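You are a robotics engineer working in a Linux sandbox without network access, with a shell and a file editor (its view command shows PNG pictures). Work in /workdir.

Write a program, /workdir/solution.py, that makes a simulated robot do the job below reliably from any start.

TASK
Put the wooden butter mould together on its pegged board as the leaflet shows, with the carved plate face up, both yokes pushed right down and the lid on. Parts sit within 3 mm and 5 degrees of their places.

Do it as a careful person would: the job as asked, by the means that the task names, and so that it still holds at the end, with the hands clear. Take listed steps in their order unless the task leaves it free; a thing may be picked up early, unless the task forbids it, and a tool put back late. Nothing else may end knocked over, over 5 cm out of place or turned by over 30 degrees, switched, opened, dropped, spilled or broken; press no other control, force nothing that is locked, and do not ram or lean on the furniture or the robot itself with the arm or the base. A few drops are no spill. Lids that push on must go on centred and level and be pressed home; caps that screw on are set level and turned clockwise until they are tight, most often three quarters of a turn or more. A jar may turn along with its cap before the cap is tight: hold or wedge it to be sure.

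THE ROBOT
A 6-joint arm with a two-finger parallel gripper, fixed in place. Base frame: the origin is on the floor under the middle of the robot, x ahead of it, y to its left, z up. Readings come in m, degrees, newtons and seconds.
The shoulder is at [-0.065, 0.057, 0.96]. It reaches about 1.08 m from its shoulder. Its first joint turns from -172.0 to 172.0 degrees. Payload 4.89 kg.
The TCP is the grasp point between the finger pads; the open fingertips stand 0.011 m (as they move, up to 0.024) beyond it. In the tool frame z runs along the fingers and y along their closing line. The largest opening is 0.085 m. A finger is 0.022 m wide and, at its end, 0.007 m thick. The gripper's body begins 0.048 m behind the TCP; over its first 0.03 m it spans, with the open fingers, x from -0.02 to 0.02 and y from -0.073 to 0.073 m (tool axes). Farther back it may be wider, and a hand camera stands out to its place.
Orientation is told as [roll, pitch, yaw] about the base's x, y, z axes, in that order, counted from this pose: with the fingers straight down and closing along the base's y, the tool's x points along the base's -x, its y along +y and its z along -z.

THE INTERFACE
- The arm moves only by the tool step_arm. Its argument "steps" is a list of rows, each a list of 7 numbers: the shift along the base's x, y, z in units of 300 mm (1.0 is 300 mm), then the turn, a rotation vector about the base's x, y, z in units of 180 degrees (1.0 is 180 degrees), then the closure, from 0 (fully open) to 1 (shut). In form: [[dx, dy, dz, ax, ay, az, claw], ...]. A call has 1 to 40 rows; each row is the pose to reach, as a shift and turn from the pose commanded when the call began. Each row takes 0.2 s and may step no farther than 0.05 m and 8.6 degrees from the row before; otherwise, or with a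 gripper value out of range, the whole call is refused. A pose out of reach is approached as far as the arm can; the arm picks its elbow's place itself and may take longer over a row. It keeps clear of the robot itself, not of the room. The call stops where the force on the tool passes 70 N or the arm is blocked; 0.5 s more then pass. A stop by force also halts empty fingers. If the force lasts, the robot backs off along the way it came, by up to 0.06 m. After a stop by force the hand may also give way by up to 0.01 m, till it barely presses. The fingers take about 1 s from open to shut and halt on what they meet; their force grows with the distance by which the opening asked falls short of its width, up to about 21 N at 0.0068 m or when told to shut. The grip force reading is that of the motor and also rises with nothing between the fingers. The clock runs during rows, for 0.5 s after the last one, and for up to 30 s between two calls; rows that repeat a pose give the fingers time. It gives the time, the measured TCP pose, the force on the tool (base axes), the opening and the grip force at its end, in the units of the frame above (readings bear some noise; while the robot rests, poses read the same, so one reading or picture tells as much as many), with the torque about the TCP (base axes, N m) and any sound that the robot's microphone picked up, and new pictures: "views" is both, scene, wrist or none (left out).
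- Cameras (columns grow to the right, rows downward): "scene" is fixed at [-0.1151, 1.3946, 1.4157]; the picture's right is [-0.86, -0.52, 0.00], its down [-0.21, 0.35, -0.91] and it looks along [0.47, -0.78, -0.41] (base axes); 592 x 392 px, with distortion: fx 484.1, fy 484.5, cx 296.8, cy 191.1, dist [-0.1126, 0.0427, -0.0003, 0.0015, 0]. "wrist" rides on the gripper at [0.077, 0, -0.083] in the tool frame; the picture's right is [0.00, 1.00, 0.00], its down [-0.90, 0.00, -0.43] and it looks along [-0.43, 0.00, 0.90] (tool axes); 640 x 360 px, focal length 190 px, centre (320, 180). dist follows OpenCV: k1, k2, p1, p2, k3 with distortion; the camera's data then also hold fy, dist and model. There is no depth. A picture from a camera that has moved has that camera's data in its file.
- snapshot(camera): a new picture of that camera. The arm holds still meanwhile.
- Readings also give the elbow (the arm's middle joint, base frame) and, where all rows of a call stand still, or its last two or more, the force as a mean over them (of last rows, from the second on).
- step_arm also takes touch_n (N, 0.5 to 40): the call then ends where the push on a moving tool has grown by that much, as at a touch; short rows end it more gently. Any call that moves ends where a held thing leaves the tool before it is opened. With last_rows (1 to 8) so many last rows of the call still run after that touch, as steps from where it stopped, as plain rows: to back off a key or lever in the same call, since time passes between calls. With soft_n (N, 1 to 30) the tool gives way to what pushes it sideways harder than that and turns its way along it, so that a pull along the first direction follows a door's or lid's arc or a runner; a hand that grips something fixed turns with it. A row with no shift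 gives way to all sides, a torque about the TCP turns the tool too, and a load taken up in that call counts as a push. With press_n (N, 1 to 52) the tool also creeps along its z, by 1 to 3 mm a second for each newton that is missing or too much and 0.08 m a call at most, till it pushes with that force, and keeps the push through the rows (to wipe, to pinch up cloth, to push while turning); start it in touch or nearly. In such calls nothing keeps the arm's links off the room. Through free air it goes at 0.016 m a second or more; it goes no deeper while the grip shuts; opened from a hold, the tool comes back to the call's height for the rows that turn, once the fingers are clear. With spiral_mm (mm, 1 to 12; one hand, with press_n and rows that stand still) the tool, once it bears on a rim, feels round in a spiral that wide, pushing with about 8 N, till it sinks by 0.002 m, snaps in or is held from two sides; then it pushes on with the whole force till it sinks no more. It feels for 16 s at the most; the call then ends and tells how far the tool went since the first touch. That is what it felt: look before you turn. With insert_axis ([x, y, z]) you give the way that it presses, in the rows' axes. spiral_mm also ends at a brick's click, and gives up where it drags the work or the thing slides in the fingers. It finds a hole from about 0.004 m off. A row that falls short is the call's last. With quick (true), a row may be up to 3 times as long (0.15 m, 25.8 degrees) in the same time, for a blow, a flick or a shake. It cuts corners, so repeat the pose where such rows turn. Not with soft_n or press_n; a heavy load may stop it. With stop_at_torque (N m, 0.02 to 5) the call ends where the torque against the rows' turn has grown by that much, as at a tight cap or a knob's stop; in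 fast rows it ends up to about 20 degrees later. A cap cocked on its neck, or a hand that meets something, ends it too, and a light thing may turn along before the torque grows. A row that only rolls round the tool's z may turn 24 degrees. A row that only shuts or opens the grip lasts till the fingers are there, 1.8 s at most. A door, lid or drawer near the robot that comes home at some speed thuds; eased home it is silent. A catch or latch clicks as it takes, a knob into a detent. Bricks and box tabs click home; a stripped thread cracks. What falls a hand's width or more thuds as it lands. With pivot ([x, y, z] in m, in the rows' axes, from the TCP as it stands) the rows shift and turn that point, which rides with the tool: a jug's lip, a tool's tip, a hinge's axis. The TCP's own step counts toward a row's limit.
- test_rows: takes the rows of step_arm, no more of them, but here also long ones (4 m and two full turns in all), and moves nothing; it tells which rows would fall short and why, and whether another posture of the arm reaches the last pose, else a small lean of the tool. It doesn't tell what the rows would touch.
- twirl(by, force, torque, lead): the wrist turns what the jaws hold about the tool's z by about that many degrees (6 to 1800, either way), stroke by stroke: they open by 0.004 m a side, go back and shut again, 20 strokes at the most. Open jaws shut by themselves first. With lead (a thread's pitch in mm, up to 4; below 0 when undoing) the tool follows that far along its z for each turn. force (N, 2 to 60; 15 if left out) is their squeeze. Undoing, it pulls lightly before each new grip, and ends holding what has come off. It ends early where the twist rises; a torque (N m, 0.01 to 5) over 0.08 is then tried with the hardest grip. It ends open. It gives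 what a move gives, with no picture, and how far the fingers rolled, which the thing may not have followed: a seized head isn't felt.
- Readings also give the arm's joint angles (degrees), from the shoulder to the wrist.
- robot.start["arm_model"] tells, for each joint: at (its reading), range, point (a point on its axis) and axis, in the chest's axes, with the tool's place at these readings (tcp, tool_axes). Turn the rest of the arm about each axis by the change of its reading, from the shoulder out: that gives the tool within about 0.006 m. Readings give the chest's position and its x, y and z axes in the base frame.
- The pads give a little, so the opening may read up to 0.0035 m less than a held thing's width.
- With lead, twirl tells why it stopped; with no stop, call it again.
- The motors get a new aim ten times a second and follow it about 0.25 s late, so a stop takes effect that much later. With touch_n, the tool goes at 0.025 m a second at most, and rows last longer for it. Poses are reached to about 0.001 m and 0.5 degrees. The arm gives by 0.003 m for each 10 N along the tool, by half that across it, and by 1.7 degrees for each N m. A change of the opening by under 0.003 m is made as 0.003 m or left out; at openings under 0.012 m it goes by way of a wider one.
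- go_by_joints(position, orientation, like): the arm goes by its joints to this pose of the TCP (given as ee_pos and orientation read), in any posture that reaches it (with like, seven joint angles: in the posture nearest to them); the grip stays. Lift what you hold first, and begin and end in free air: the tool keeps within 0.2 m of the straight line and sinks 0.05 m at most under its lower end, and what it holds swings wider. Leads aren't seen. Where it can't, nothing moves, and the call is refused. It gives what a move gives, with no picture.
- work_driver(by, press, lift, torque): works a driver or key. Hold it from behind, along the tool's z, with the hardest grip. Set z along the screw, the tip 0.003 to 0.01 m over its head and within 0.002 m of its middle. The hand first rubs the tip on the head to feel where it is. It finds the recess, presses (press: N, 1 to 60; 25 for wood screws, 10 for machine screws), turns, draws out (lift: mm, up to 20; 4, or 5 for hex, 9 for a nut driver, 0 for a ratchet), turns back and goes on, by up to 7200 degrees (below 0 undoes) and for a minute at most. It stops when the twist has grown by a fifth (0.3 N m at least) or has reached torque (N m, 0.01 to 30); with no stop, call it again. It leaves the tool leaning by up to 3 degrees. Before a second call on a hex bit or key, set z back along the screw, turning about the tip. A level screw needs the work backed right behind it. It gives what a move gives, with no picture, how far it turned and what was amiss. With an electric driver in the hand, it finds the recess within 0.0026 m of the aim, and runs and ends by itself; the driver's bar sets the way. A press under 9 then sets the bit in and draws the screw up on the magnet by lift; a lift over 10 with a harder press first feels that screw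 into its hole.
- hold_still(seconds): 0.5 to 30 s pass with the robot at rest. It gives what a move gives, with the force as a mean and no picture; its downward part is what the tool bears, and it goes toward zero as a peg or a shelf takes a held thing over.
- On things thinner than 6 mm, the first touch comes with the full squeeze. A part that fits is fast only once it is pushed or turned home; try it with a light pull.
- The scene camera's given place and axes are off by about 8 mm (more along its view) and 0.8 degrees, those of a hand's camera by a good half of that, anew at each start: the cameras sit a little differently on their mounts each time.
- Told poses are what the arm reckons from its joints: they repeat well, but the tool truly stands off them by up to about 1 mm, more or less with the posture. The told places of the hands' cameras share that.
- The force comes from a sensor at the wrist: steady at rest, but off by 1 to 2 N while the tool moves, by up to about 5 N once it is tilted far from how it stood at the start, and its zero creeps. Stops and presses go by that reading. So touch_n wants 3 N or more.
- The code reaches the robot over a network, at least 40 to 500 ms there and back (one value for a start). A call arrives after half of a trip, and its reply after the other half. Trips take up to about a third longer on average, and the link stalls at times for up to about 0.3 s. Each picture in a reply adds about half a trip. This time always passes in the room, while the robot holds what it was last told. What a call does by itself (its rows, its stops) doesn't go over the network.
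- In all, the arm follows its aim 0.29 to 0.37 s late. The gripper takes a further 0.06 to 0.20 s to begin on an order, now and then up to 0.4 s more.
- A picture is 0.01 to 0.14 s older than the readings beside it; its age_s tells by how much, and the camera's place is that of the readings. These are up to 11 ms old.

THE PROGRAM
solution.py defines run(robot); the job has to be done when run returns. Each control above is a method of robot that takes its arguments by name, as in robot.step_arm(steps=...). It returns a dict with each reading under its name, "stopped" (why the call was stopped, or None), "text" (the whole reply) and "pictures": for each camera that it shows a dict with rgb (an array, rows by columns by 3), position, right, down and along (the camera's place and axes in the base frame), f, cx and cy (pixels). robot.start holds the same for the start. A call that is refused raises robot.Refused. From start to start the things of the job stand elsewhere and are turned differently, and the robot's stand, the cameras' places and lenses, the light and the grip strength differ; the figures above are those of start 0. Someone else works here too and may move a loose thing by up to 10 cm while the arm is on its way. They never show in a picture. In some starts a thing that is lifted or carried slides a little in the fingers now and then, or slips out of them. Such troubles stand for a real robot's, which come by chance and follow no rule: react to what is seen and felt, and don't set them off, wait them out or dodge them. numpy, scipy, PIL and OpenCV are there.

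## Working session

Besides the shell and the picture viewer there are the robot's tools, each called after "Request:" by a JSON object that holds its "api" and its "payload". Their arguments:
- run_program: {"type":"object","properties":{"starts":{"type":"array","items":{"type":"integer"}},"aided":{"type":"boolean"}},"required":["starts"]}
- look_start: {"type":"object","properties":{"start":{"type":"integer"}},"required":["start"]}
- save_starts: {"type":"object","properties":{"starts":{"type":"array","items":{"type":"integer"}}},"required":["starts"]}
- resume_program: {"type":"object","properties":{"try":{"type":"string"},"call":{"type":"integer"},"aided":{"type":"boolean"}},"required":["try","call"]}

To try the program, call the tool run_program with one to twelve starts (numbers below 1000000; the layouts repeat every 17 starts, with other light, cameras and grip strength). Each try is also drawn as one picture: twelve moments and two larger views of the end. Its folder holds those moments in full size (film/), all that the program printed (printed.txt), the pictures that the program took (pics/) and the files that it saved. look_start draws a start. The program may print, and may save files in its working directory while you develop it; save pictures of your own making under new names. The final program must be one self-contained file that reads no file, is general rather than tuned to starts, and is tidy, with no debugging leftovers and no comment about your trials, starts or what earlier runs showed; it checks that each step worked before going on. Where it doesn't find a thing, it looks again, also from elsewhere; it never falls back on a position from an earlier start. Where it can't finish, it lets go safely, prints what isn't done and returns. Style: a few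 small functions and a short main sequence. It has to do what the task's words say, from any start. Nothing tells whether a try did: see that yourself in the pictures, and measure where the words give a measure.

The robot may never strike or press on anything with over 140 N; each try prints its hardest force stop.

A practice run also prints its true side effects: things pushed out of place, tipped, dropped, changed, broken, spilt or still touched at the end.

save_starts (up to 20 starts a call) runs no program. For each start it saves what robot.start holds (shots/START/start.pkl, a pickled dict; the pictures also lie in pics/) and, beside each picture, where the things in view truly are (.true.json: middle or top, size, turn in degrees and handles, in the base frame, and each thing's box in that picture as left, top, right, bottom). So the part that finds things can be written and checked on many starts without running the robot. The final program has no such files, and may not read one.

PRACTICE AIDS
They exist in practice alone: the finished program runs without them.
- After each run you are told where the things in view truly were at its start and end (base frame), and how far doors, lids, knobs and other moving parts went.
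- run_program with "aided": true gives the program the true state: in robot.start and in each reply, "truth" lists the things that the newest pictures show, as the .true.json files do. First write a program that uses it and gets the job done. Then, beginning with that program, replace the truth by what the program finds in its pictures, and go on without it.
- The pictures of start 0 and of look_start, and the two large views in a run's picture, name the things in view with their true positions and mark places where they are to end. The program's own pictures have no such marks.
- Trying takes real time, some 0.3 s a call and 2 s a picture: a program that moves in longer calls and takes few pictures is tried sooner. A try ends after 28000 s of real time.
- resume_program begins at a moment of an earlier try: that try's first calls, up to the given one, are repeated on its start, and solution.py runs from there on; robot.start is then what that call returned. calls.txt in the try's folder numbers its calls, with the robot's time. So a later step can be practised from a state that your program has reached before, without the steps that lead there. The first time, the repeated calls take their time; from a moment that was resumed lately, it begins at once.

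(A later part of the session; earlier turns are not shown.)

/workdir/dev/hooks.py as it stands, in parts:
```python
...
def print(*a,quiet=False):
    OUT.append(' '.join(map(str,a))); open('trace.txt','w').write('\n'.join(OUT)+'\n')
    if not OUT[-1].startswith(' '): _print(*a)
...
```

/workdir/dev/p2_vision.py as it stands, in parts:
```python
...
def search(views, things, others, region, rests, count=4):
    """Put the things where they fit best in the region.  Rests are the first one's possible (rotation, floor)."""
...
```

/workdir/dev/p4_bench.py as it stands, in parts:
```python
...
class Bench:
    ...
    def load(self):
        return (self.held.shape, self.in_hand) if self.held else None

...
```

```bash
cd /workdir; for s in 18 19 20 21; do echo "=== $s"; grep -v -e ' fit ' -e creep -e yaw runs/012_start$s/trace.txt | cut -c1-170 | head -90; done
```

```text
=== 18
     slid 0.01 [ 0.1  0.  -0.5 -0.1 -0.5 -0.1]
     in hand [-0.55, 0.09, 24.35] [-0.0, -0.1, -0.09]
     slid -0.0 [ 0.1  0.  -0.4 -0.1 -0.5 -0. ]
     in hand [-0.5, 0.23, 24.37] [-0.0, -0.09, -0.2]
     short -0.31 True [-0.6, -0.4, 1.3] [0.04, -0.09, 0.01]
     off 0.36 0.07 0.01 -0.13 0.03 -0.05
     slid 0.02 [-0.1  0.1 -1.6 -0.   0.   0. ]
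     in hand [-1.05, 0.14, 71.59] [-0.0, 0.1, 0.05]
     slid 0.01 [-0.1  0.  -1.3 -0.  -0.1  0. ]
     in hand [-1.08, 0.14, 71.61] [-0.0, 0.1, 0.05]
     short 0.04 True [-0.1, 0.1, -0.1] [-0.08, -0.13, 0.0]
     off 0.14 0.28 -0.36 -0.13 0.02 0.10
     off 0.40 -0.13 -0.22 -0.43 0.00 -0.05
     slid 0.02 [-0.3  0.1 -1.5  0.   0.2 -0. ]
     in hand [-0.62, 0.05, 71.6] [-0.0, 0.1, 0.03]
     slid 0.03 [-0.   0.1 -1.2 -0.  -0.   0. ]
     in hand [-0.56, 0.06, 71.62] [-0.0, 0.1, 0.05]
     short -0.28 True [0.7, 0.5, 0.2] [-0.06, -0.04, 0.03]
     off -0.29 0.00 -0.12 -0.05 -0.03 0.18
     off 0.06 0.40 -0.18 0.02 -0.02 0.04
     off 0.22 -0.53 0.29 0.48 -0.06 0.03
     slid 0.01 [-0.2 -1.2  0.8 -1.   0.2  0. ]
     in hand [0.07, 0.23, 67.36] [0.0, 0.1, 0.02]
     slid -0.02 [-0.3 -1.9  1.2 -1.2  0.2  0. ]
     in hand [-0.02, 0.23, 67.35] [-0.0, 0.1, 0.02]
     short -0.37 True [-0.1, 0.5, 0.7] [-0.1, -0.05, 0.02]
     off -0.54 -1.47 -0.11 -0.48 -0.21 -0.15
     off -0.75 0.00 -0.21 0.09 -0.01 0.17
     off 0.62 0.22 -0.33 -0.11 0.01 0.06
     off 0.19 -0.45 0.11 0.30 -0.05 -0.21
     slid 0.03 [ 0.4  1.3 -0.9  0.4 -0.1  0.1]
     in hand [0.19, 0.18, 66.98] [0.0, 0.1, 0.02]
     slid 0.03 [ 0.2  0.9 -0.6  0.5 -0.1  0. ]
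     in hand [0.06, 0.14, 66.99] [0.0, 0.1, 0.01]
     short -0.05 True [1.0, -0.3, 1.3] [0.03, 0.09, 0.01]
     off -0.34 0.95 -0.33 0.35 -0.17 -0.17
     off -0.87 -1.30 -0.01 -0.33 0.17 -0.07
     off -0.61 -0.40 -0.03 -0.25 -0.03 0.05
     off 0.56 0.33 -0.30 -0.02 -0.01 0.09
     off -0.07 -0.35 0.10 0.15 -0.20 -0.26
     slid -0.01 [ 0.1  0.3 -0.5 -0.3  0.1 -0.1]
     in hand [-2.16, -0.02, 50.67] [0.0, -0.0, 0.07]
     slid 0.01 [ 0.   0.1 -0.5 -0.2  0.  -0. ]
     in hand [-2.47, -0.05, 50.68] [0.0, -0.01, 0.08]
     short -0.27 True [0.0, -1.0, 0.4] [0.14, 0.04, 0.0]
     pressed -0.77 True [0.3, 0.2, 2.4] [-0.02, 0.05, 0.01]
     off -0.48 -1.44 0.29 -0.51 0.11 -0.08
     off 0.35 0.88 0.29 0.52 -0.10 -0.21
     off -0.97 -1.31 0.60 -0.15 0.33 -0.02
     off -0.81 -0.14 -0.25 0.02 -0.05 0.09
     off 0.80 0.40 -0.50 0.03 0.06 0.04
     off 0.30 -0.29 0.08 0.05 -0.26 -0.26
     slid 0.0 [ 0.2 -0.  -0.  -0.1 -0.2  0. ]
     in hand [31.98, 0.34, 19.32] [-0.0, -30.09, 0.02]
     slid 0.18 [ 0.4  0.7 -3.5  0.5 -0.1  0.1]
     in hand [-0.23, 0.26, 54.18] [-0.0, 0.49, -0.16]
     slid -0.0 [ 0.   0.1 -0.2  0.1 -0.  -0.1]
     in hand [-0.23, 0.27, 54.19] [-0.0, 0.48, -0.09]
     short 11.76 True [0.2, 0.5, 1.7] [-0.06, 0.01, 0.03]
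     short 11.86 True [1.2, 0.8, 1.3] [-0.05, 0.15, 0.02]
     short 11.86 True [0.5, -0.7, 1.1] [0.05, 0.05, -0.01]
     short 11.86 True [0.3, 0.2, 0.6] [0.03, 0.02, 0.0]
     short 11.86 True [-0.7, -0.4, 0.9] [0.05, -0.09, -0.01]
     short 11.96 True [-0.1, 0.0, 0.9] [-0.04, -0.03, -0.01]
     short 12.16 True [0.2, 0.8, 1.4] [0.01, -0.04, -0.01]
     short 11.76 True [0.7, 0.5, 1.0] [-0.04, 0.05, 0.0]
     short 11.86 True [0.5, -0.1, 1.4] [0.03, 0.05, 0.0]
     slid 0.0 [-0.   0.1 -0.1  0.1 -0.   0. ]
     in hand [-0.27, 0.2, 54.18] [-0.0, 0.49, -0.04]
     short 11.79 True [0.4, 0.9, 1.2] [-0.07, 0.03, 0.0]
     short 11.89 True [0.5, 0.1, 1.2] [0.04, 0.05, 0.01]
     short 11.99 True [0.4, 0.1, 0.5] [0.01, 0.04, 0.0]
     short 11.99 True [0.6, -0.1, 0.2] [0.08, 0.03, -0.01]
     short 11.89 True [1.1, 0.3, 1.1] [0.03, 0.12, -0.01]
     short 11.89 True [0.1, 0.1, 0.9] [-0.04, 0.01, 0.01]
     short 12.49 True [1.1, 0.9, 0.6] [-0.01, 0.11, -0.01]
     short 12.19 True [1.3, 0.5, 1.3] [0.04, 0.11, 0.0]
     short 11.89 True [1.0, 1.5, 0.9] [-0.24, 0.03, 0.02]
Setback: the yoke does not go in.
     slid 0.0 [ 0.  -0.  -0.  -0.1 -0.2 -0. ]
     in hand [-0.08, 0.14, 54.17] [-0.0, 0.49, 0.06]
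     slid 0.0 [ 0.   0.1 -0.3 -0.1  0.   0. ]
     in hand [0.1, 0.16, 51.16] [0.0, -0.1, -0.12]
     slid 0.0 [-0.   0.1 -0.2  0.   0.  -0. ]
     in hand [0.04, 0.14, 51.19] [0.0, -0.1, -0.1]
     short 11.72 True [0.5, -0.7, 0.8] [0.19, 0.01, 0.0]
     short 11.82 True [1.4, 0.3, 1.0] [0.02, 0.13, 0.01]
     short 11.72 True [0.6, 0.3, 1.0] [-0.04, 0.03, 0.02]
     short 11.82 True [0.2, 0.5, 0.8] [0.01, -0.02, 0.01]
     short 11.62 True [0.2, -0.2, 1.6] [0.05, -0.05, 0.01]
=== 19
     slid 0.03 [ 0.1 -0.1 -0.4  0.  -0.3  0.1]
     in hand [0.6, -0.14, 24.75] [0.0, -0.0, -0.06]
     slid 0.0 [ 0.  -0.  -0.3  0.  -0.3  0. ]
     in hand [0.61, -0.18, 24.81] [0.0, -0.01, -0.15]
     short -0.13 True [-0.5, -0.8, 0.3] [0.13, -0.1, -0.01]
     off -0.31 0.31 -0.14 -0.00 -0.14 -0.08
     slid 0.06 [-1.4  0.1 -2.7 -0.1  1.   0.1]
     in hand [0.35, 0.04, 74.78] [-0.0, 0.81, -0.15]
     slid 0.0 [ 1.2  0.   1.2  0.1 -1.  -0. ]
     in hand [0.36, -0.01, 74.77] [-0.01, 0.82, -0.15]
     short 4.53 True [0.0, 0.4, -0.6] [-0.03, 0.02, 0.01]
     short 4.33 True [-0.5, -0.6, -0.8] [0.1, -0.15, -0.01]
     short 3.73 True [-0.9, 0.0, -0.2] [0.06, -0.12, 0.0]
     short 3.83 True [-1.1, -0.3, -0.3] [0.03, -0.18, -0.01]
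     short 3.43 True [0.0, 0.7, -0.8] [0.0, -0.17, 0.0]
     short -0.07 True [0.0, 0.1, -1.1] [-0.02, 0.0, -0.01]
     off 0.47 -0.47 -0.23 -0.05 0.05 0.01
     off -0.21 0.15 -0.02 -0.18 -0.07 -0.10
     slid 0.01 [-0.   0.1 -2.3  0.  -0.3 -0. ]
     in hand [-0.43, -0.06, 72.19] [-0.0, 0.0, -0.04]
     slid 0.0 [-0.  -0.1 -1.6  0.  -0.1 -0.1]
     in hand [-0.41, -0.08, 72.22] [-0.0, 0.01, -0.05]
     short -0.65 True [-1.1, 0.2, 1.1] [-0.03, -0.06, 0.01]
     off 0.01 -0.50 -0.39 -0.20 0.05 -0.07
     off 0.54 -0.40 -0.13 0.02 -0.10 0.05
     off -0.38 -0.32 -0.69 0.16 0.17 -0.13
     slid 0.0 [ 0.   1.1 -0.9  0.2  0.   0.1]
Setback: the end lies oddly in the hand.
     slid 0.02 [-0.5 -0.7 -0.5 -0.4  0.3 -0. ]
     in hand [-0.18, -0.37, 66.7] [-0.0, 0.1, -0.03]
     slid -0.0 [ 0.  -0.2  0.1 -0.2 -0.   0. ]
Setback: the end lies oddly in the hand.
     slid 0.02 [ 0.4  0.5 -0.6  0.2 -0.1  0. ]
     in hand [-0.91, -0.07, 66.86] [0.0, 0.1, -0.01]
     slid 0.04 [-0.   0.8 -0.1  1.3  0.1 -0. ]
     in hand [-1.46, -0.27, 67.19] [0.0, 1.38, -0.02]
     slid -0.02 [-0.1  0.6 -0.5  0.2  0.  -0. ]
     in hand [-1.52, -0.26, 67.2] [0.01, 1.38, -0.02]
     short 0.55 True [-0.2, 0.5, 0.1] [-0.06, -0.03, 0.01]
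     off -0.25 0.22 -0.20 -0.25 0.11 0.26
     off -0.37 -0.48 -0.34 -0.14 -0.02 -0.03
     off 0.51 -0.50 -0.32 -0.06 -0.09 0.01
     off -0.46 -0.29 -0.66 0.05 0.22 -0.15
     slid -0.01 [-0.   1.2 -0.7  1.3  0.1  0. ]
     in hand [0.39, -0.23, 66.6] [0.0, -0.1, -0.02]
     slid -0.0 [-0.   0.8 -0.7  1.1  0.1  0. ]
     in hand [0.12, -0.31, 66.59] [-0.0, -0.1, -0.03]
     short 0.13 True [-0.3, 0.8, 0.0] [-0.09, -0.09, -0.01]
     off -0.76 0.46 -0.20 -0.60 0.31 -0.02
     off -0.38 0.12 -0.26 -0.48 0.15 0.19
     off -0.65 -0.50 -0.51 -0.14 -0.02 -0.01
     off 0.60 -0.52 -0.27 0.00 -0.00 0.03
     off 0.32 -0.42 -1.11 -0.49 -0.28 -0.07
Setback: the plate does not sit right.
Setback: the hand cannot get at the plate.
  !! call 259 ['out of reach, approached as far as the arm can: row 5 (row 5: joint 3 at its end (1 is at the shoulder); short by 0.011 m and 0.0 degrees)'] [0.7649, 0.44
Setback: the hand cannot get at the plate.
Setback: the hand cannot get at the plate.
  !! call 287 ['out of reach, approached as far as the arm can: row 5 (row 5: joint 3 at its end (1 is at the shoulder); short by 0.011 m and 0.0 degrees)'] [0.765, 0.447
Setback: the hand cannot get at the plate.
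Setback: the hand cannot get at the plate.
  !! call 315 ['out of reach, approached as far as the arm can: row 5 (row 5: joint 3 at its end (1 is at the shoulder); short by 0.011 m and 0.0 degrees)'] [0.7652, 0.44
Setback: the hand cannot get at the plate.
Setback: the hand cannot get at the plate.
  !! call 343 ['out of reach, approached as far as the arm can: row 5 (row 5: joint 3 at its end (1 is at the shoulder); short by 0.011 m and 0.0 degrees)'] [0.764, 0.448
Setback: the hand cannot get at the plate.
Setback: the hand cannot get at the plate.
missing 4
  !! call 371 ['out of reach, approached as far as the arm can: row 2 (row 2: joint 3 at its end (1 is at the shoulder); short by 0.021 m and 0.0 degrees)'] [0.7659, 0.44
Traceback (most recent call last):
  File "solution.py", line 1330, in run
    try: _run(spy)
         ~~~~^^^^^
  File "solution.py", line 1284, in run
    bench.arm.move(raised(bench.arm.aim, 0.06))
    ~~~~~~~~~~~~~~^^^^^^^^^^^^^^^^^^^^^^^^^^^^^
  File "solution.py", line 633, in move
    self.go(self.path(self.aim, goal, step), settle)
    ~~~~~~~^^^^^^^^^^^^^^^^^^^^^^^^^^^^^^^^^^^^^^^^^
  File "solution.py", line 630, in go
    raise Trouble(f"the arm stopped short ({self.reply['stopped'] or 'out of reach'})")
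<run_path>.Trouble: the arm stopped short (out of reach)

calls 371 pictures 119 robot time 826.0 cpu 211
=== 20
     slid 0.0 [ 0.  -0.   0.  -0.2 -0.  -0. ]
     in hand [-0.98, 0.67, 24.39] [-0.0, -0.12, 0.05]
     slid 0.0 [-0.   0.   0.  -0.2 -0.  -0. ]
     in hand [-0.95, 0.7, 24.31] [-0.0, -0.14, 0.08]
     short -0.25 True [0.7, 0.3, 0.0] [-0.08, 0.11, -0.01]
     off 0.45 0.40 -0.48 -0.18 0.06 -0.09
     slid 0.01 [ 0.  -0.2 -1.3 -0.4 -0.1  0. ]
     in hand [0.3, 0.67, 72.17] [-0.0, -0.01, 0.15]
     slid 0.02 [ 0.1 -0.3 -0.9 -0.4 -0.1 -0. ]
     in hand [0.4, 0.71, 72.18] [-0.0, -0.01, 0.15]
     short -0.15 True [0.3, -0.5, -0.3] [0.0, 0.06, -0.02]
     off 0.38 0.19 -0.29 -0.05 0.06 0.01
     off 0.44 0.61 -0.56 -0.08 0.27 -0.10
     slid 0.02 [-0.1 -0.2 -1.1 -0.3 -0.1 -0.1]
     in hand [0.7, 0.79, 71.58] [-0.0, 0.01, 0.14]
     slid 0.01 [ 0.  -0.3 -0.8 -0.3 -0.1 -0. ]
     in hand [0.7, 0.74, 71.6] [-0.0, 0.01, 0.16]
     short -0.2 True [1.0, 0.2, 0.1] [-0.02, 0.15, -0.01]
     off -0.40 -0.24 -0.49 0.16 -0.15 -0.03
     off 0.44 0.27 -0.37 -0.10 0.10 -0.05
     off 0.47 0.64 -0.50 -0.35 0.11 -0.11
     slid -0.01 [ 0.6  0.1 -0.6  0.1 -0.6 -0. ]
     in hand [-0.21, 0.84, 66.71] [0.0, 0.2, 0.08]
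     slid 0.0 [ 0.4  0.1 -0.5  0.1 -0.6 -0. ]
     in hand [-0.51, 0.92, 66.71] [0.0, 0.2, 0.09]
     short -0.23 True [1.3, -0.1, -0.1] [0.01, 0.19, 0.0]
     off 0.06 -0.31 -0.39 0.39 0.33 -0.14
     off -0.37 -0.51 -0.67 -0.05 -0.16 0.01
     off 0.47 0.20 -0.50 0.05 0.13 0.01
     off 0.32 0.47 -0.65 0.11 0.36 -0.16
     slid 0.01 [ 0.4  0.1 -0.5  0.1 -0.6 -0. ]
     in hand [-0.42, 0.89, 66.71] [0.0, -0.1, 0.09]
     slid 0.0 [ 0.3  0.1 -0.5  0.1 -0.5 -0. ]
     in hand [-0.5, 0.95, 66.71] [-0.0, -0.1, 0.1]
     short 0.48 True [1.1, 0.0, -0.2] [-0.04, 0.13, -0.01]
     off -0.67 -0.41 -0.62 -0.26 -0.00 -0.28
     off 0.25 -0.41 -0.60 0.41 0.12 -0.12
     off -0.33 -0.42 -0.52 0.02 -0.19 -0.02
     off 0.28 0.16 -0.31 -0.17 0.01 0.01
     off 1.57 0.80 -3.93 -0.00 -0.25 -0.03
Setback: the plate does not sit right.
Setback: the next part is not in sight.
Setback: the next part is not in sight.
Setback: the next part is not in sight.
Setback: the next part is not in sight.
Setback: the next part is not in sight.
Setback: the next part is not in sight.
Setback: the next part is not in sight.
Setback: the next part is not in sight.
Setback: the next part is not in sight.
Setback: the next part is not in sight.
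Setback: the next part is not in sight.
missing 4
calls 610 pictures 254 robot time 1294.8 cpu 179
=== 21
     slid -0.0 [ 0.   0.1 -0.1 -0.  -0.1  0. ]
     in hand [-0.21, 1.17, 24.81] [0.0, 0.2, 0.07]
     slid 0.0 [ 0.   0.  -0.1  0.   0.1  0. ]
     in hand [-0.17, 1.14, 24.81] [0.0, 0.2, 0.08]
     short -0.45 True [-0.5, 0.9, 1.0] [-0.11, -0.07, 0.01]
     off -0.21 -0.44 -0.09 0.12 0.05 0.16
     slid 0.03 [ 0.3  0.1 -1.7 -0.1 -0.6  0. ]
     in hand [0.77, 1.19, 73.55] [0.0, -0.54, 0.02]
     slid 0.03 [-0.1 -0.   0.9  0.   0.2  0. ]
     in hand [0.79, 1.1, 73.53] [0.0, -0.54, 0.06]
     short -1.46 True [-0.3, 0.8, -0.3] [-0.11, -0.05, 0.0]
     off -0.31 0.61 -0.12 0.33 0.03 0.11
     off 0.06 -0.26 0.06 0.12 -0.12 0.22
     slid 0.01 [ 0.3 -0.  -1.9 -0.1 -0.7 -0.1]
     in hand [0.99, 1.07, 71.43] [-0.0, 0.0, 0.05]
     slid 0.01 [ 0.3 -0.1 -1.4 -0.1 -0.5 -0.1]
     in hand [1.0, 1.06, 71.45] [-0.0, 0.01, 0.09]
     short -0.65 True [-1.0, 0.5, 0.9] [-0.1, -0.18, 0.0]
     off 0.11 -0.27 -0.13 -0.21 -0.01 -0.06
     off -0.39 0.54 -0.23 0.27 0.01 0.08
     off -0.01 -1.06 -0.17 0.64 0.07 0.25
     slid 0.0 [ 0.   0.  -0.2  0.2 -0.  -0. ]
     in hand [-0.82, 0.75, 66.94] [0.0, -0.1, 0.07]
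     slid -0.0 [-0.  -0.  -0.1  0.   0.   0. ]
     in hand [-0.8, 0.84, 66.95] [0.0, -0.1, 0.08]
     short -0.57 True [0.1, 1.3, 1.1] [-0.22, -0.01, 0.02]
     off 1.08 -0.31 0.15 -0.46 0.25 0.11
     off 0.11 -0.28 -0.22 -0.23 -0.02 -0.07
     off -0.09 -0.12 -0.31 0.30 0.02 -0.02
     off -0.49 -1.13 -1.43 -0.21 0.72 0.11
     slid 0.0 [-0.  -0.1 -0.4  0.1 -0.  -0. ]
     in hand [-0.65, 0.75, 66.96] [-0.0, -0.0, 0.08]
     slid 0.0 [-0.  -0.1 -0.4  0.1 -0.  -0. ]
     in hand [-0.62, 0.77, 66.97] [-0.0, -0.0, 0.08]
     short -0.44 True [-0.5, 0.4, 1.3] [-0.06, -0.07, 0.01]
     off -0.30 -0.00 -0.60 0.11 -0.26 0.16
     off 1.13 -0.04 -0.20 -0.53 0.21 0.16
     off 0.00 -0.43 0.04 -0.39 -0.10 -0.00
     off 0.35 -0.23 -0.23 0.15 0.13 0.08
     off -0.50 -0.74 -0.50 0.35 -0.41 0.05
     slid 0.02 [ 0.1  0.3  1.  -0.   0.   0. ]
     in hand [-0.82, 1.21, 50.5] [-0.0, -0.0, -0.11]
     slid 0.02 [ 0.  -0.   0.4 -0.5  0.1  0.1]
     in hand [-1.04, 1.18, 50.48] [-0.0, 0.0, -0.17]
     short 10.87 True [0.4, 0.3, 1.3] [-0.08, 0.09, 0.0]
     short 11.07 True [0.0, 0.7, 1.2] [-0.13, 0.02, 0.0]
     short 10.77 True [0.6, 0.9, 1.4] [-0.12, 0.12, 0.01]
     short 11.07 True [-0.1, 0.9, 0.8] [-0.16, -0.01, 0.0]
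     short -0.83 True [-0.2, 1.0, 1.7] [-0.16, -0.01, 0.02]
     pressed -0.24 True [-0.8, 1.0, 4.5] [-0.12, -0.07, 0.0]
     off -0.39 0.06 -0.34 0.37 0.06 -0.00
     off -0.66 -0.26 -0.20 0.10 0.05 0.19
     off 1.33 0.41 -0.18 -0.05 -0.46 -0.06
     off 0.02 -0.20 -0.30 -0.06 -0.15 -0.01
     off 0.33 0.08 -0.27 0.37 0.16 0.01
     off -0.65 -1.18 -1.48 -0.33 0.38 -0.29
     slid 0.01 [ 0.  -0.1  0.  -0.3  0.   0. ]
     in hand [-0.73, 0.88, 49.78] [0.0, -0.01, 0.11]
     slid -0.0 [-0.   0.1  0.1 -0.2  0.   0. ]
     in hand [-0.83, 0.93, 49.75] [-0.0, -0.01, 0.08]
     short 11.76 True [0.1, 0.5, 1.6] [-0.09, -0.01, -0.01]
     short 0.06 True [-0.3, 1.0, 1.1] [-0.15, -0.04, 0.0]
     pressed 0.32 True [-1.0, 0.0, 4.5] [-0.03, -0.04, 0.01]
     off 0.36 -0.24 0.00 -0.84 -0.02 0.42
     off 0.14 0.29 -0.30 0.49 0.07 0.05
     off -0.93 -0.32 0.23 0.30 -0.39 0.15
     off 1.21 0.40 0.09 0.03 0.04 -0.05
     off -0.03 -0.22 -0.01 -0.31 -0.11 0.02
     off 0.41 -0.11 -0.14 0.23 0.08 0.02
     off -0.58 -1.00 -1.67 -0.35 0.84 -0.29
     slid 0.0 [ 0.1  0.1  0.1 -0.  -0.2  0. ]
     in hand [-0.97, 1.08, 53.11] [-0.0, 0.18, -0.02]
     slid 0.0 [ 0.   0.   0.1 -0.  -0.2  0. ]
     in hand [-1.0, 1.18, 53.06] [-0.0, 0.16, -0.09]
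     short 0.16 True [0.4, 0.3, 1.3] [-0.07, 0.05, 0.0]
     pressed 0.13 True [-0.6, 0.8, 4.8] [-0.11, -0.03, 0.0]
     off -0.00 0.32 0.17 -0.04 0.06 -0.31
     off 0.18 -0.21 -0.20 -0.45 -0.08 0.45
     off 0.19 0.19 -0.40 0.46 0.04 0.10
     off 1.04 -0.15 0.16 -0.57 0.37 0.06
     off 0.03 -0.01 -0.35 0.11 -0.27 0.08
     off 0.45 -0.26 -0.17 -0.00 0.14 -0.00
missing 0
calls 277 pictures 63 robot time 561.9 cpu 27
```

```bash
cd /workdir; cat dev/show.py
```

```text
import sys,pickle,glob;sys.path.insert(0,'dev')
from t1 import *
SHAPES=[BOARD,PLATE,SIDE,END,YOKE,LID,LONG_HOLDER,SHORT_HOLDER,LEAFLET]
def logof(run): return pickle.load(open(glob.glob(f'runs/{run}*')[0]+'/log.pkl','rb'))
def frame(L,i,after=True):
    l=L[i]; p=dict(l['pic']); p['rgb']=cv2.imdecode(p['rgb'],1)
    v=View(p,l['tool'],l['opening'],(l['mount'] if not np.allclose(l['mount'],np.eye(4)) else L[-1]['mount']).copy())
    T=[Thing(n,SHAPES[k],P.copy()) for n,k,P,h in l['things']]; fitted=[]
    for t,x in zip(T,l['things']): t.held=x[3]
    for ts,q in l['fits'] if after else []:
        for n,k,P in ts:
            c=[t for t in T if t.name==n]
            if not c: t=Thing(n,SHAPES[k],P); t.held=False; T.append(t)
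            else: t=min(c,key=lambda t:np.linalg.norm(t.pose[:3,3]-P[:3,3]))
            t.pose=P
            if t not in fitted: fitted.append(t)
    return v,T,fitted
if __name__=='__main__':
    L=logof(sys.argv[1]); sc=float(sys.argv[3]); ims=[]
    x0,y0,x1,y1=[int(int(x)*sc) for x in (sys.argv[5] if len(sys.argv)>5 else '0,0,640,360').split(',')]
    for i in map(int,sys.argv[2].split(',')):
        v,T,F=frame(L,i); F=F or [t for t in T if t.name!='leaflet']
        im=(draw(v,F,[t for t in T if t not in F],sc) if F else cv2.resize(v.image[...,2::-1].astype(np.uint8),None,fx=sc,fy=sc))[y0:y1,x0:x1].copy(); cv2.putText(im,str(i),(5,20),0,0.7,(0,255,255),2); ims.append(im)
    cv2.imwrite('m0.png',mont(ims,int(sys.argv[4])))
```

```bash
cd /workdir; grep -v -e creep -e yaw runs/012_start18/trace.txt | tail -n +1 | grep -v ' fit ' | tail -62 | cut -c1-200; grep -n -e ' fit board' -e ' fit yoke' -e creep -e 'yaw -\?[0-9.]*$' -e short -e Setback runs/012_start18/trace.txt | sed -n '95,175p' | cut -c1-150
```

```text
     short 11.86 True [1.2, 0.8, 1.3] [-0.05, 0.15, 0.02]
     short 11.86 True [0.5, -0.7, 1.1] [0.05, 0.05, -0.01]
     short 11.86 True [0.3, 0.2, 0.6] [0.03, 0.02, 0.0]
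     short 11.86 True [-0.7, -0.4, 0.9] [0.05, -0.09, -0.01]
     short 11.96 True [-0.1, 0.0, 0.9] [-0.04, -0.03, -0.01]
     short 12.16 True [0.2, 0.8, 1.4] [0.01, -0.04, -0.01]
     short 11.76 True [0.7, 0.5, 1.0] [-0.04, 0.05, 0.0]
     short 11.86 True [0.5, -0.1, 1.4] [0.03, 0.05, 0.0]
     slid 0.0 [-0.   0.1 -0.1  0.1 -0.   0. ]
     in hand [-0.27, 0.2, 54.18] [-0.0, 0.49, -0.04]
     short 11.79 True [0.4, 0.9, 1.2] [-0.07, 0.03, 0.0]
     short 11.89 True [0.5, 0.1, 1.2] [0.04, 0.05, 0.01]
     short 11.99 True [0.4, 0.1, 0.5] [0.01, 0.04, 0.0]
     short 11.99 True [0.6, -0.1, 0.2] [0.08, 0.03, -0.01]
     short 11.89 True [1.1, 0.3, 1.1] [0.03, 0.12, -0.01]
     short 11.89 True [0.1, 0.1, 0.9] [-0.04, 0.01, 0.01]
     short 12.49 True [1.1, 0.9, 0.6] [-0.01, 0.11, -0.01]
     short 12.19 True [1.3, 0.5, 1.3] [0.04, 0.11, 0.0]
     short 11.89 True [1.0, 1.5, 0.9] [-0.24, 0.03, 0.02]
Setback: the yoke does not go in.
     slid 0.0 [ 0.  -0.  -0.  -0.1 -0.2 -0. ]
     in hand [-0.08, 0.14, 54.17] [-0.0, 0.49, 0.06]
     slid 0.0 [ 0.   0.1 -0.3 -0.1  0.   0. ]
     in hand [0.1, 0.16, 51.16] [0.0, -0.1, -0.12]
     slid 0.0 [-0.   0.1 -0.2  0.   0.  -0. ]
     in hand [0.04, 0.14, 51.19] [0.0, -0.1, -0.1]
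     short 11.72 True [0.5, -0.7, 0.8] [0.19, 0.01, 0.0]
     short 11.82 True [1.4, 0.3, 1.0] [0.02, 0.13, 0.01]
     short 11.72 True [0.6, 0.3, 1.0] [-0.04, 0.03, 0.02]
     short 11.82 True [0.2, 0.5, 0.8] [0.01, -0.02, 0.01]
     short 11.62 True [0.2, -0.2, 1.6] [0.05, -0.05, 0.01]
     short 11.62 True [0.9, -0.1, 1.6] [-0.04, 0.11, 0.01]
     short 12.02 True [0.6, 0.3, 0.9] [0.01, 0.03, 0.0]
     short 11.32 True [0.5, 0.5, 1.4] [-0.02, 0.03, 0.01]
     short -0.38 True [0.4, 0.2, 1.5] [0.0, 0.01, 0.02]
     pressed -0.78 True [-0.6, 0.5, 3.7] [-0.08, 0.02, 0.03]
     off -0.69 0.62 -0.17 -0.66 -0.01 -0.16
     off 0.48 0.01 -0.13 -0.30 0.05 -0.16
     off 1.22 -0.50 0.02 0.02 -0.27 -0.33
     off -1.03 0.21 0.07 -0.05 0.32 -0.05
     off 0.46 -0.26 -0.24 -0.02 0.02 -0.21
     off -0.53 -0.00 -0.49 0.09 -0.06 -0.10
     off -0.45 -0.38 0.48 0.05 -0.59 -0.52
Setback: there is no room to put the lid down.
  !! call 358 ['heard: thud', 'stopped in row 19: the held thing left the tool; the commanded pose is now the measured one'] [0.5298, 0.5196, 1.119] 0.0508
Setback: the arm stopped short (stopped in row 19: the held thing left the tool; the commanded pose is now the measured one).
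Setback: there is no room to put the lid down.
  !! call 372 ['out of reach, approached as far as the arm can: row 4 (row 4: joint 3 at its end (1 is at the shoulder); short by 0.006 m and 0.0 degrees)'] [0.7011, 0.483, 1.1543] 0.0
     slid 0.0 [ 0.1 -0.  -0.3 -0.  -0.1  0. ]
     in hand [-0.56, -0.06, 53.85] [0.0, -0.11, 0.27]
     slid 0.0 [ 0.   0.  -0.2 -0.  -0.1  0. ]
     in hand [-0.58, -0.08, 53.94] [0.0, -0.12, 0.27]
     short 0.29 True [-0.4, -0.1, 1.7] [0.03, -0.05, 0.02]
     pressed -0.56 True [0.8, 0.2, 2.8] [-0.04, -0.02, 0.02]
     off 0.24 -0.66 0.03 0.14 -0.00 0.01
     off -0.66 0.78 -0.06 -0.56 0.10 -0.11
     off 0.46 0.20 -0.43 -0.31 0.03 -0.14
     off -0.83 0.40 0.66 -0.10 0.00 0.07
     off 0.56 0.06 -0.45 0.22 0.14 -0.21
     off -0.59 -0.21 -0.54 0.07 -0.17 -0.22
missing 0
calls 415 pictures 92 robot time 692.1 cpu 37
221:     creep -0.08 0.15 -0.00 0.13 0.08 0.17
222:     short 11.76 True [0.2, 0.5, 1.7] [-0.06, 0.01, 0.03]
223:     short 11.86 True [1.2, 0.8, 1.3] [-0.05, 0.15, 0.02]
224:     short 11.86 True [0.5, -0.7, 1.1] [0.05, 0.05, -0.01]
225:     short 11.86 True [0.3, 0.2, 0.6] [0.03, 0.02, 0.0]
226:     short 11.86 True [-0.7, -0.4, 0.9] [0.05, -0.09, -0.01]
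227:     short 11.96 True [-0.1, 0.0, 0.9] [-0.04, -0.03, -0.01]
228:     short 12.16 True [0.2, 0.8, 1.4] [0.01, -0.04, -0.01]
229:     short 11.76 True [0.7, 0.5, 1.0] [-0.04, 0.05, 0.0]
230:     short 11.86 True [0.5, -0.1, 1.4] [0.03, 0.05, 0.0]
231:  [58] fit boardx7 0.91 at [566.1, 219.4, 739.4] yaw 168.42 up [0.0, 0.0, 1.0]
232:  [58] fit yokex1 0.84 at [659.9, 199.3, 845.3] yaw 78.47 up [-0.0, -0.0, 1.0]
233:  [58] fit yokex1 0.85 at [659.9, 199.4, 845.2] yaw 78.50 up [0.0, -0.0, 1.0]
236:     yaw 0.0
237:     creep -3.65 -1.46 -0.00 0.13 0.08 0.00
238:     creep -0.37 0.65 -0.00 0.03 0.10 0.00
239:     creep -0.07 0.75 -0.00 0.03 0.10 0.00
240:     creep -0.37 0.15 -0.00 0.03 0.10 0.00
241:     creep 0.53 -0.25 -0.00 0.03 0.10 0.00
242:     creep 0.13 0.35 0.00 0.03 0.10 0.00
243:     creep 0.03 -0.65 0.00 0.03 0.10 0.00
244:     short 11.79 True [0.4, 0.9, 1.2] [-0.07, 0.03, 0.0]
245:     short 11.89 True [0.5, 0.1, 1.2] [0.04, 0.05, 0.01]
246:     short 11.99 True [0.4, 0.1, 0.5] [0.01, 0.04, 0.0]
247:     short 11.99 True [0.6, -0.1, 0.2] [0.08, 0.03, -0.01]
248:     short 11.89 True [1.1, 0.3, 1.1] [0.03, 0.12, -0.01]
249:     short 11.89 True [0.1, 0.1, 0.9] [-0.04, 0.01, 0.01]
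250:     short 12.49 True [1.1, 0.9, 0.6] [-0.01, 0.11, -0.01]
251:     short 12.19 True [1.3, 0.5, 1.3] [0.04, 0.11, 0.0]
252:     short 11.89 True [1.0, 1.5, 0.9] [-0.24, 0.03, 0.02]
253:Setback: the yoke does not go in.
254:  [64] fit boardx7 0.82 at [566.3, 219.4, 739.7] yaw 168.74 up [0.0, 0.0, 1.0]
258:  [65] fit yokex1 0.96 at [600.0, -201.0, 769.7] yaw -20.41 up [0.0, -0.0, 1.0]
259:  [65] fit yokex1 0.96 at [600.0, -201.1, 769.7] yaw -20.43 up [0.0, -0.0, 1.0]
262:  [66] fit yokex1 0.98 at [599.7, -200.7, 739.9] yaw -20.28 up [0.0, 0.0, 1.0]
263:  [67] fit yokex1 0.96 at [599.9, -200.6, 739.9] yaw -20.43 up [0.0, 0.0, 1.0]
264:  [68] fit boardx7 0.89 at [566.4, 219.6, 739.9] yaw 168.76 up [0.0, 0.0, 1.0]
265:  [68] fit yokex1 0.92 at [659.3, 199.4, 863.8] yaw 78.97 up [-0.0, 0.0, 1.0]
266:  [68] fit yokex1 0.92 at [659.3, 199.5, 863.5] yaw 78.99 up [-0.0, 0.0, 1.0]
269:  [69] fit boardx7 0.88 at [566.6, 219.5, 740.0] yaw 168.67 up [0.0, 0.0, 1.0]
270:  [69] fit yokex1 0.87 at [659.9, 199.7, 845.8] yaw 78.95 up [-0.0, 0.0, 1.0]
271:  [69] fit yokex1 0.87 at [659.9, 199.8, 845.6] yaw 78.92 up [-0.0, 0.0, 1.0]
274:     yaw -0.21
275:     creep -3.47 -1.90 -0.00 0.06 -0.22 -0.21
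276:     creep -0.07 1.10 -0.00 0.06 -0.22 -0.21
277:     creep 0.13 -0.40 -0.00 0.06 -0.22 -0.21
278:     creep -0.27 0.00 0.00 0.06 -0.22 -0.21
279:     short 11.72 True [0.5, -0.7, 0.8] [0.19, 0.01, 0.0]
280:     short 11.82 True [1.4, 0.3, 1.0] [0.02, 0.13, 0.01]
281:     short 11.72 True [0.6, 0.3, 1.0] [-0.04, 0.03, 0.02]
282:     short 11.82 True [0.2, 0.5, 0.8] [0.01, -0.02, 0.01]
283:     short 11.62 True [0.2, -0.2, 1.6] [0.05, -0.05, 0.01]
284:     short 11.62 True [0.9, -0.1, 1.6] [-0.04, 0.11, 0.01]
285:     short 12.02 True [0.6, 0.3, 0.9] [0.01, 0.03, 0.0]
286:     short 11.32 True [0.5, 0.5, 1.4] [-0.02, 0.03, 0.01]
287:     short -0.38 True [0.4, 0.2, 1.5] [0.0, 0.01, 0.02]
289:  [71] fit boardx8 0.85 at [566.0, 219.4, 739.9] yaw 168.73 up [0.0, 0.0, 1.0]
290:  [71] fit boardx1 0.87 at [567.4, 219.2, 739.9] yaw 168.85 up [0.0, 0.0, 1.0]
291:  [71] fit yokex1 0.89 at [658.8, 200.5, 799.8] yaw 78.69 up [0.0, -0.01, 1.0]
293:  [71] fit yokex1 0.89 at [658.5, 200.5, 799.8] yaw 78.70 up [0.0, 0.0, 1.0]
294:  [71] fit yokex1 0.91 at [475.2, 237.9, 799.8] yaw 78.70 up [-0.0, -0.01, 1.0]
296:  [71] fit yokex1 0.90 at [475.1, 237.9, 799.9] yaw 78.67 up [0.0, 0.0, 1.0]
314:Setback: there is no room to put the lid down.
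316:Setback: the arm stopped short (stopped in row 19: the held thing left the tool; the commanded pose is now the measured one).
317:  [79] fit boardx8 0.84 at [567.4, 219.3, 739.7] yaw 168.88 up [0.0, 0.0, 1.0]
320:Setback: there is no room to put the lid down.
321:  !! call 372 ['out of reach, approached as far as the arm can: row 4 (row 4: joint 3 at its end (1 is at the shoulder); short by 0.006 m and 0.0 
322:  [85] fit boardx8 0.86 at [567.5, 219.4, 739.7] yaw 168.86 up [0.0, 0.0, 1.0]
328:  [88] fit boardx8 0.86 at [567.5, 219.2, 739.6] yaw 168.84 up [0.0, 0.0, 1.0]
333:  [89] fit boardx8 0.85 at [567.4, 219.2, 739.6] yaw 168.88 up [0.0, 0.0, 1.0]
338:     yaw -0.14
339:     creep 3.70 2.35 -0.00 0.02 0.12 -0.14
340:     creep -0.32 -0.15 0.00 -0.07 0.14 -0.14
341:     creep 0.00 0.05 0.00 0.02 0.12 -0.14
342:     short 0.29 True [-0.4, -0.1, 1.7] [0.03, -0.05, 0.02]
344:  [91] fit boardx9 0.87 at [567.6, 219.4, 739.8] yaw 168.87 up [0.0, 0.0, 1.0]
345:  [91] fit boardx1 0.87 at [567.7, 219.3, 739.9] yaw 168.83 up [0.0, 0.0, 1.0]
349:  [91] fit yokex1 0.88 at [659.0, 200.6, 799.8] yaw 78.72 up [-0.0, -0.01, 1.0]
351:  [91] fit yokex1 0.88 at [658.7, 200.7, 799.9] yaw 78.75 up [0.0, 0.0, 1.0]
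352:  [91] fit yokex1 0.93 at [475.3, 238.0, 799.5] yaw 78.69 up [-0.0, -0.01, 1.0]
354:  [91] fit yokex1 0.93 at [475.2, 237.9, 799.7] yaw 78.73 up [0.0, 0.0, 1.0]
```

View /workdir/runs/012_start18/film.png

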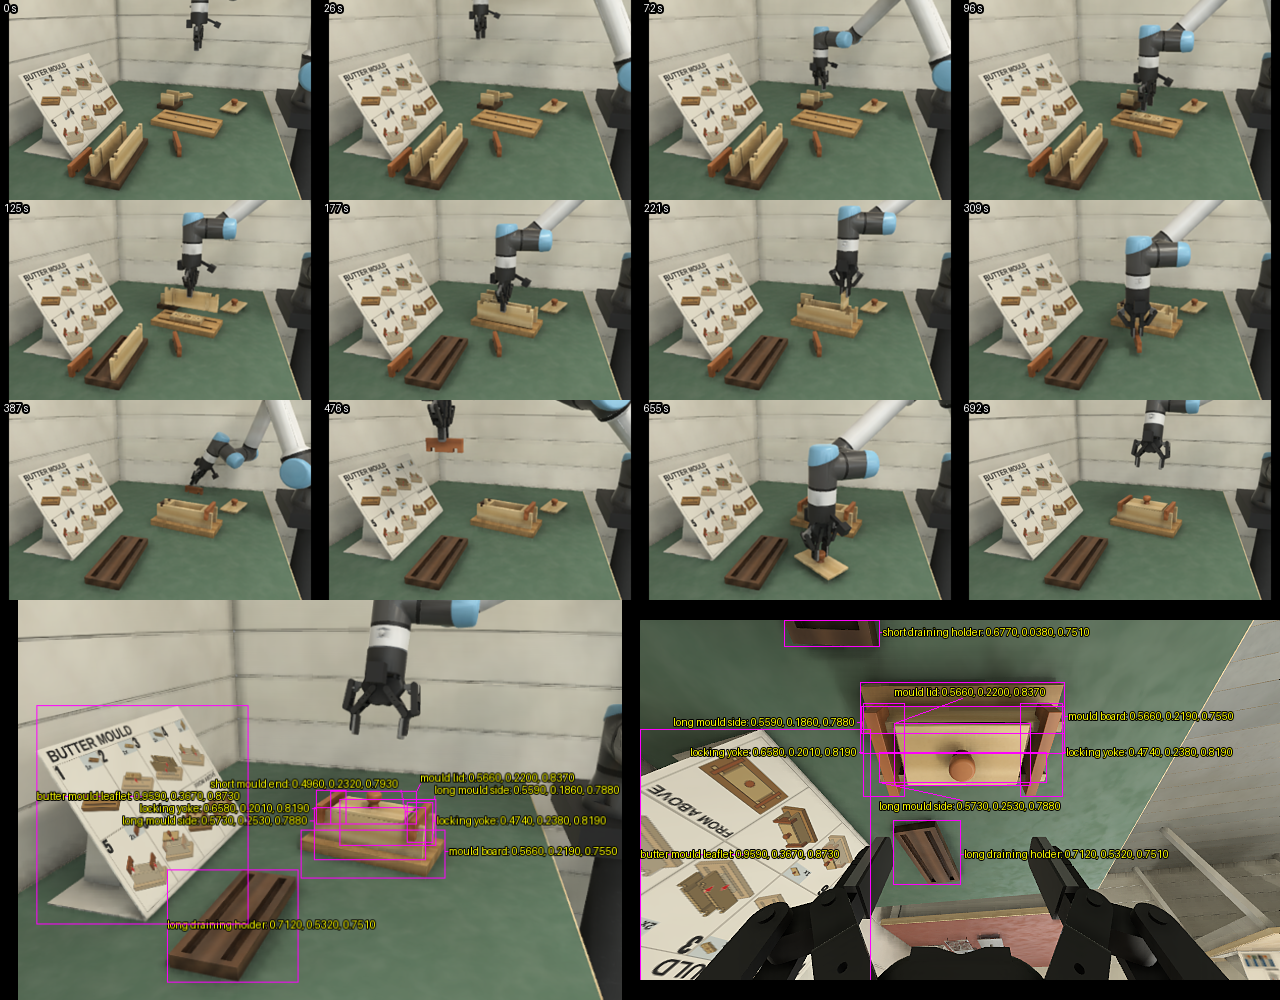

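```bash
cd /workdir; python3 dev/show.py 012_start18 69 4 1 170,60,470,300
```

```text
(no output)
```

View /workdir/m0.png

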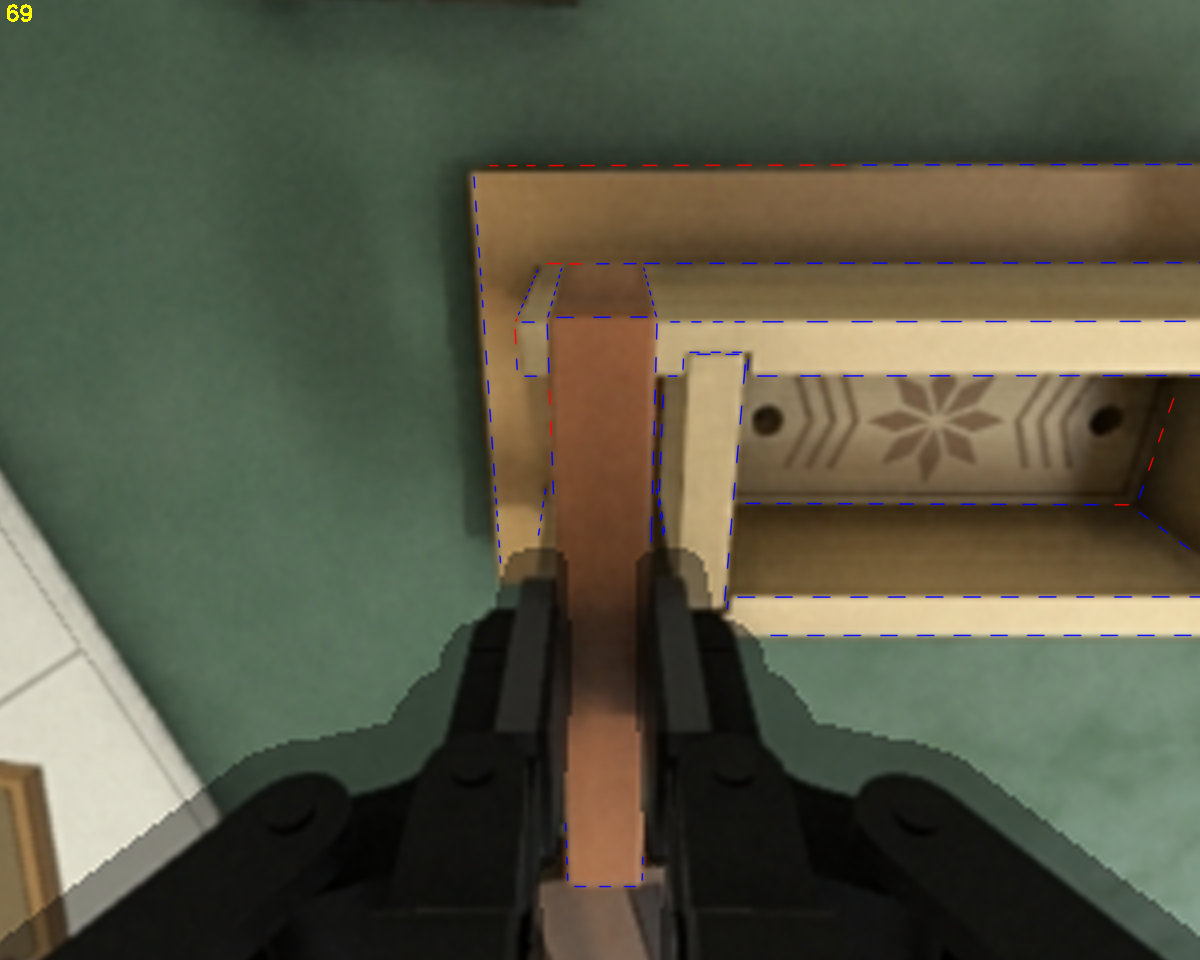

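```bash
cd /workdir; cat > dev/wig.py <<'E'
import sys,pickle,re,numpy as np
C=pickle.load(open(sys.argv[1]+'/calls.pkl','rb')); yaw=np.radians(float(sys.argv[2])); a,b=int(sys.argv[3]),int(sys.argv[4])
R=np.array([[np.cos(yaw),np.sin(yaw),0],[-np.sin(yaw),np.cos(yaw),0],[0,0,1]])
for n,k,kw,ns,t in C:
    if a<=n<=b:
        g=lambda key:np.array(eval(re.search(key+r': (\[.*?\])',t).group(1)))
        print(n,kw,ns,np.round(R@g('ee_pos')*1e3,1),g('orientation'),g('ft_force'),re.search(r'time_s: ([\d.]+)',t).group(1))
E
python3 - <<'E'
import pickle
L=pickle.load(open('/workdir/runs/012_start18/log.pkl','rb'))
print([(i,L[i]['pic']['call']) for i in (57,58,68,69,70)])
E
python3 dev/wig.py runs/012_start18 -11.3 305 345
```

```text
[(57, 230), (58, 254), (68, 312), (69, 314), (70, 344)]
305 {'touch_n': 4} 10 [628.1 -80.1 790.9] [ -0.1  -0.1 -20.4] [ 0.6 -0.2  0.3] 516.3
307 {} 1 [628.1 -80.2 790.9] [ -0.1  -0.1 -20.4] [ 0.4 -0.4  0.1] 517.4
308 {} 3 [628.1 -80.1 791. ] [ -0.1  -0.1 -20.4] [ 0.3 -0.2  0.2] 519.3
309 {} 3 [628.  -80.2 806.8] [ -0.1  -0.1 -20.4] [ 0.1  0.1 -0.6] 520.7
310 {} 2 [627.9 -79.7 826.1] [ -0.1  -0.1 -20.4] [ 0.3  0.8 -0.5] 521.8
311 {} 21 [606.8 325.9 915. ] [ 0.2  0.  78.8] [ 0.5 -0.5  0.5] 526.9
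313 {} 4 [607.3 326.1 896.9] [ 0.2  0.  78.8] [ 1.1 -0.1  0.3] 528.9
315 {} 2 [610.8 329.1 881.9] [ 0.2  0.  78.8] [ 0.7  0.3 -0.1] 530.3
316 {} 3 [608.  325.4 878.2] [ 0.2  0.  78.8] [ 0.1 -0.5  0.1] 531.7
317 {} 3 [607.5 326.9 878.5] [ 0.2  0.  78.8] [0.3 0.2 0.2] 533.0
318 {} 3 [608.  326.6 878. ] [ 0.2  0.  78.8] [0.8 0.2 0.4] 534.4
319 {'touch_n': 4} 15 [607.6 326.8 862.9] [ 0.2 -0.1 78.8] [ 0.5 -0.7  0.8] 537.0
320 {} 2 [609.2 326.3 864. ] [ 0.2  0.  78.8] [0.6 0.2 0.6] 538.4
321 {'touch_n': 4} 8 [609.2 326.7 863. ] [ 0.1  0.  78.8] [1.4 0.3 1. ] 539.7
322 {} 2 [608.1 327.3 863.9] [ 0.2  0.  78.8] [ 0.  -0.1  0. ] 540.8
323 {'touch_n': 4} 8 [607.7 327.1 862.9] [ 0.2  0.  78.8] [0.6 0.3 1. ] 541.9
324 {} 2 [607.5 325.1 863.7] [ 0.2  0.  78.9] [ 0.   0.6 -0.1] 543.1
325 {'touch_n': 4} 8 [607.8 325.1 863. ] [ 0.2  0.  78.8] [0.2 0.5 0.8] 544.2
326 {} 2 [607.2 326.5 864.1] [ 0.2  0.  78.8] [0.5 0.2 0.6] 545.4
327 {'touch_n': 4} 8 [607.2 326.6 862.8] [ 0.1  0.  78.8] [ 0.2 -0.2  1.6] 546.7
328 {} 2 [609.3 328.3 863.3] [ 0.2  0.1 78.8] [-0.5 -0.4  0.7] 547.8
329 {'touch_n': 4} 8 [609.1 328.1 862.8] [ 0.1  0.  78.8] [ 0.9 -0.1  1.6] 549.0
330 {} 2 [608.5 324.9 863.9] [ 0.2 -0.1 78.8] [0.3 0.5 0.6] 550.2
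331 {'touch_n': 4} 8 [609.  324.5 863.2] [ 0.2  0.  78.8] [0.6 0.3 0.9] 551.3
332 {} 2 [610.3 326.2 863.9] [ 0.2  0.  78.8] [0.5 0.  0.5] 552.4
333 {'touch_n': 4} 8 [610.3 326.4 862.5] [ 0.1  0.  78.8] [0.5 0.5 1.4] 553.7
334 {} 2 [605.9 326.5 863.8] [ 0.2  0.  78.8] [ 0.8  0.2 -0.5] 554.8
335 {'touch_n': 4} 8 [605.6 326.7 850.8] [ 0.1  0.  78.8] [0.4 0.2 1.5] 557.2
336 {} 3 [605.6 326.7 850.8] [ 0.1  0.  78.8] [ 0.3 -0.2  0.8] 559.0
337 {} 4 [605.3 326.4 895.5] [ 0.1  0.  78.8] [ 0.3 -0.6  0.9] 560.5
338 {} 3 [605.4 326.4 895.8] [ 0.1  0.  78.8] [ 0.3 -0.3  1. ] 562.3
339 {} 2 [607.7 325.8 874.4] [ 0.1  0.  78.8] [ 0.6 -0.2  1.2] 563.4
340 {'touch_n': 30} 11 [608.3 325.8 861.8] [ 0.2  0.  78.8] [-0.6  0.5  3.7] 566.2
341 {} 3 [607.9 325.6 891.8] [ 0.1  0.  78.8] [0.4 0.3 0.4] 567.6
342 {} 3 [607.9 325.6 891.8] [ 0.1  0.  78.8] [ 0.3 -0.1  0.4] 570.1
343 {} 7 [513.2 310.9 905.5] [  0.  -14.8  78.7] [ 0.9 -0.1  0.6] 572.3
345 {} 18 [499.  325.5 905.3] [  0.1 -15.  -11.2] [ 0.2 -0.6  0.7] 576.8
```

```bash
cd /workdir; sed -n '317,321p' runs/012_start18/calls.txt | cut -c1-200; cat > solution.py <<'E'
def run(robot):
    s=robot.start
    print(list(s.keys())); print(s['ee_pos'],s['time_s'])
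    for k in range(2):
        r=robot.step_arm(steps=[[0,0,0,0,0,0,1.0]]*3,press_n=8,spiral_mm=4)
        print(r['text'])
E
```

```text
317 533.0 s step_arm
318 534.4 s step_arm
319 537.0 s step_arm
320 538.4 s step_arm
321 539.7 s step_arm
```

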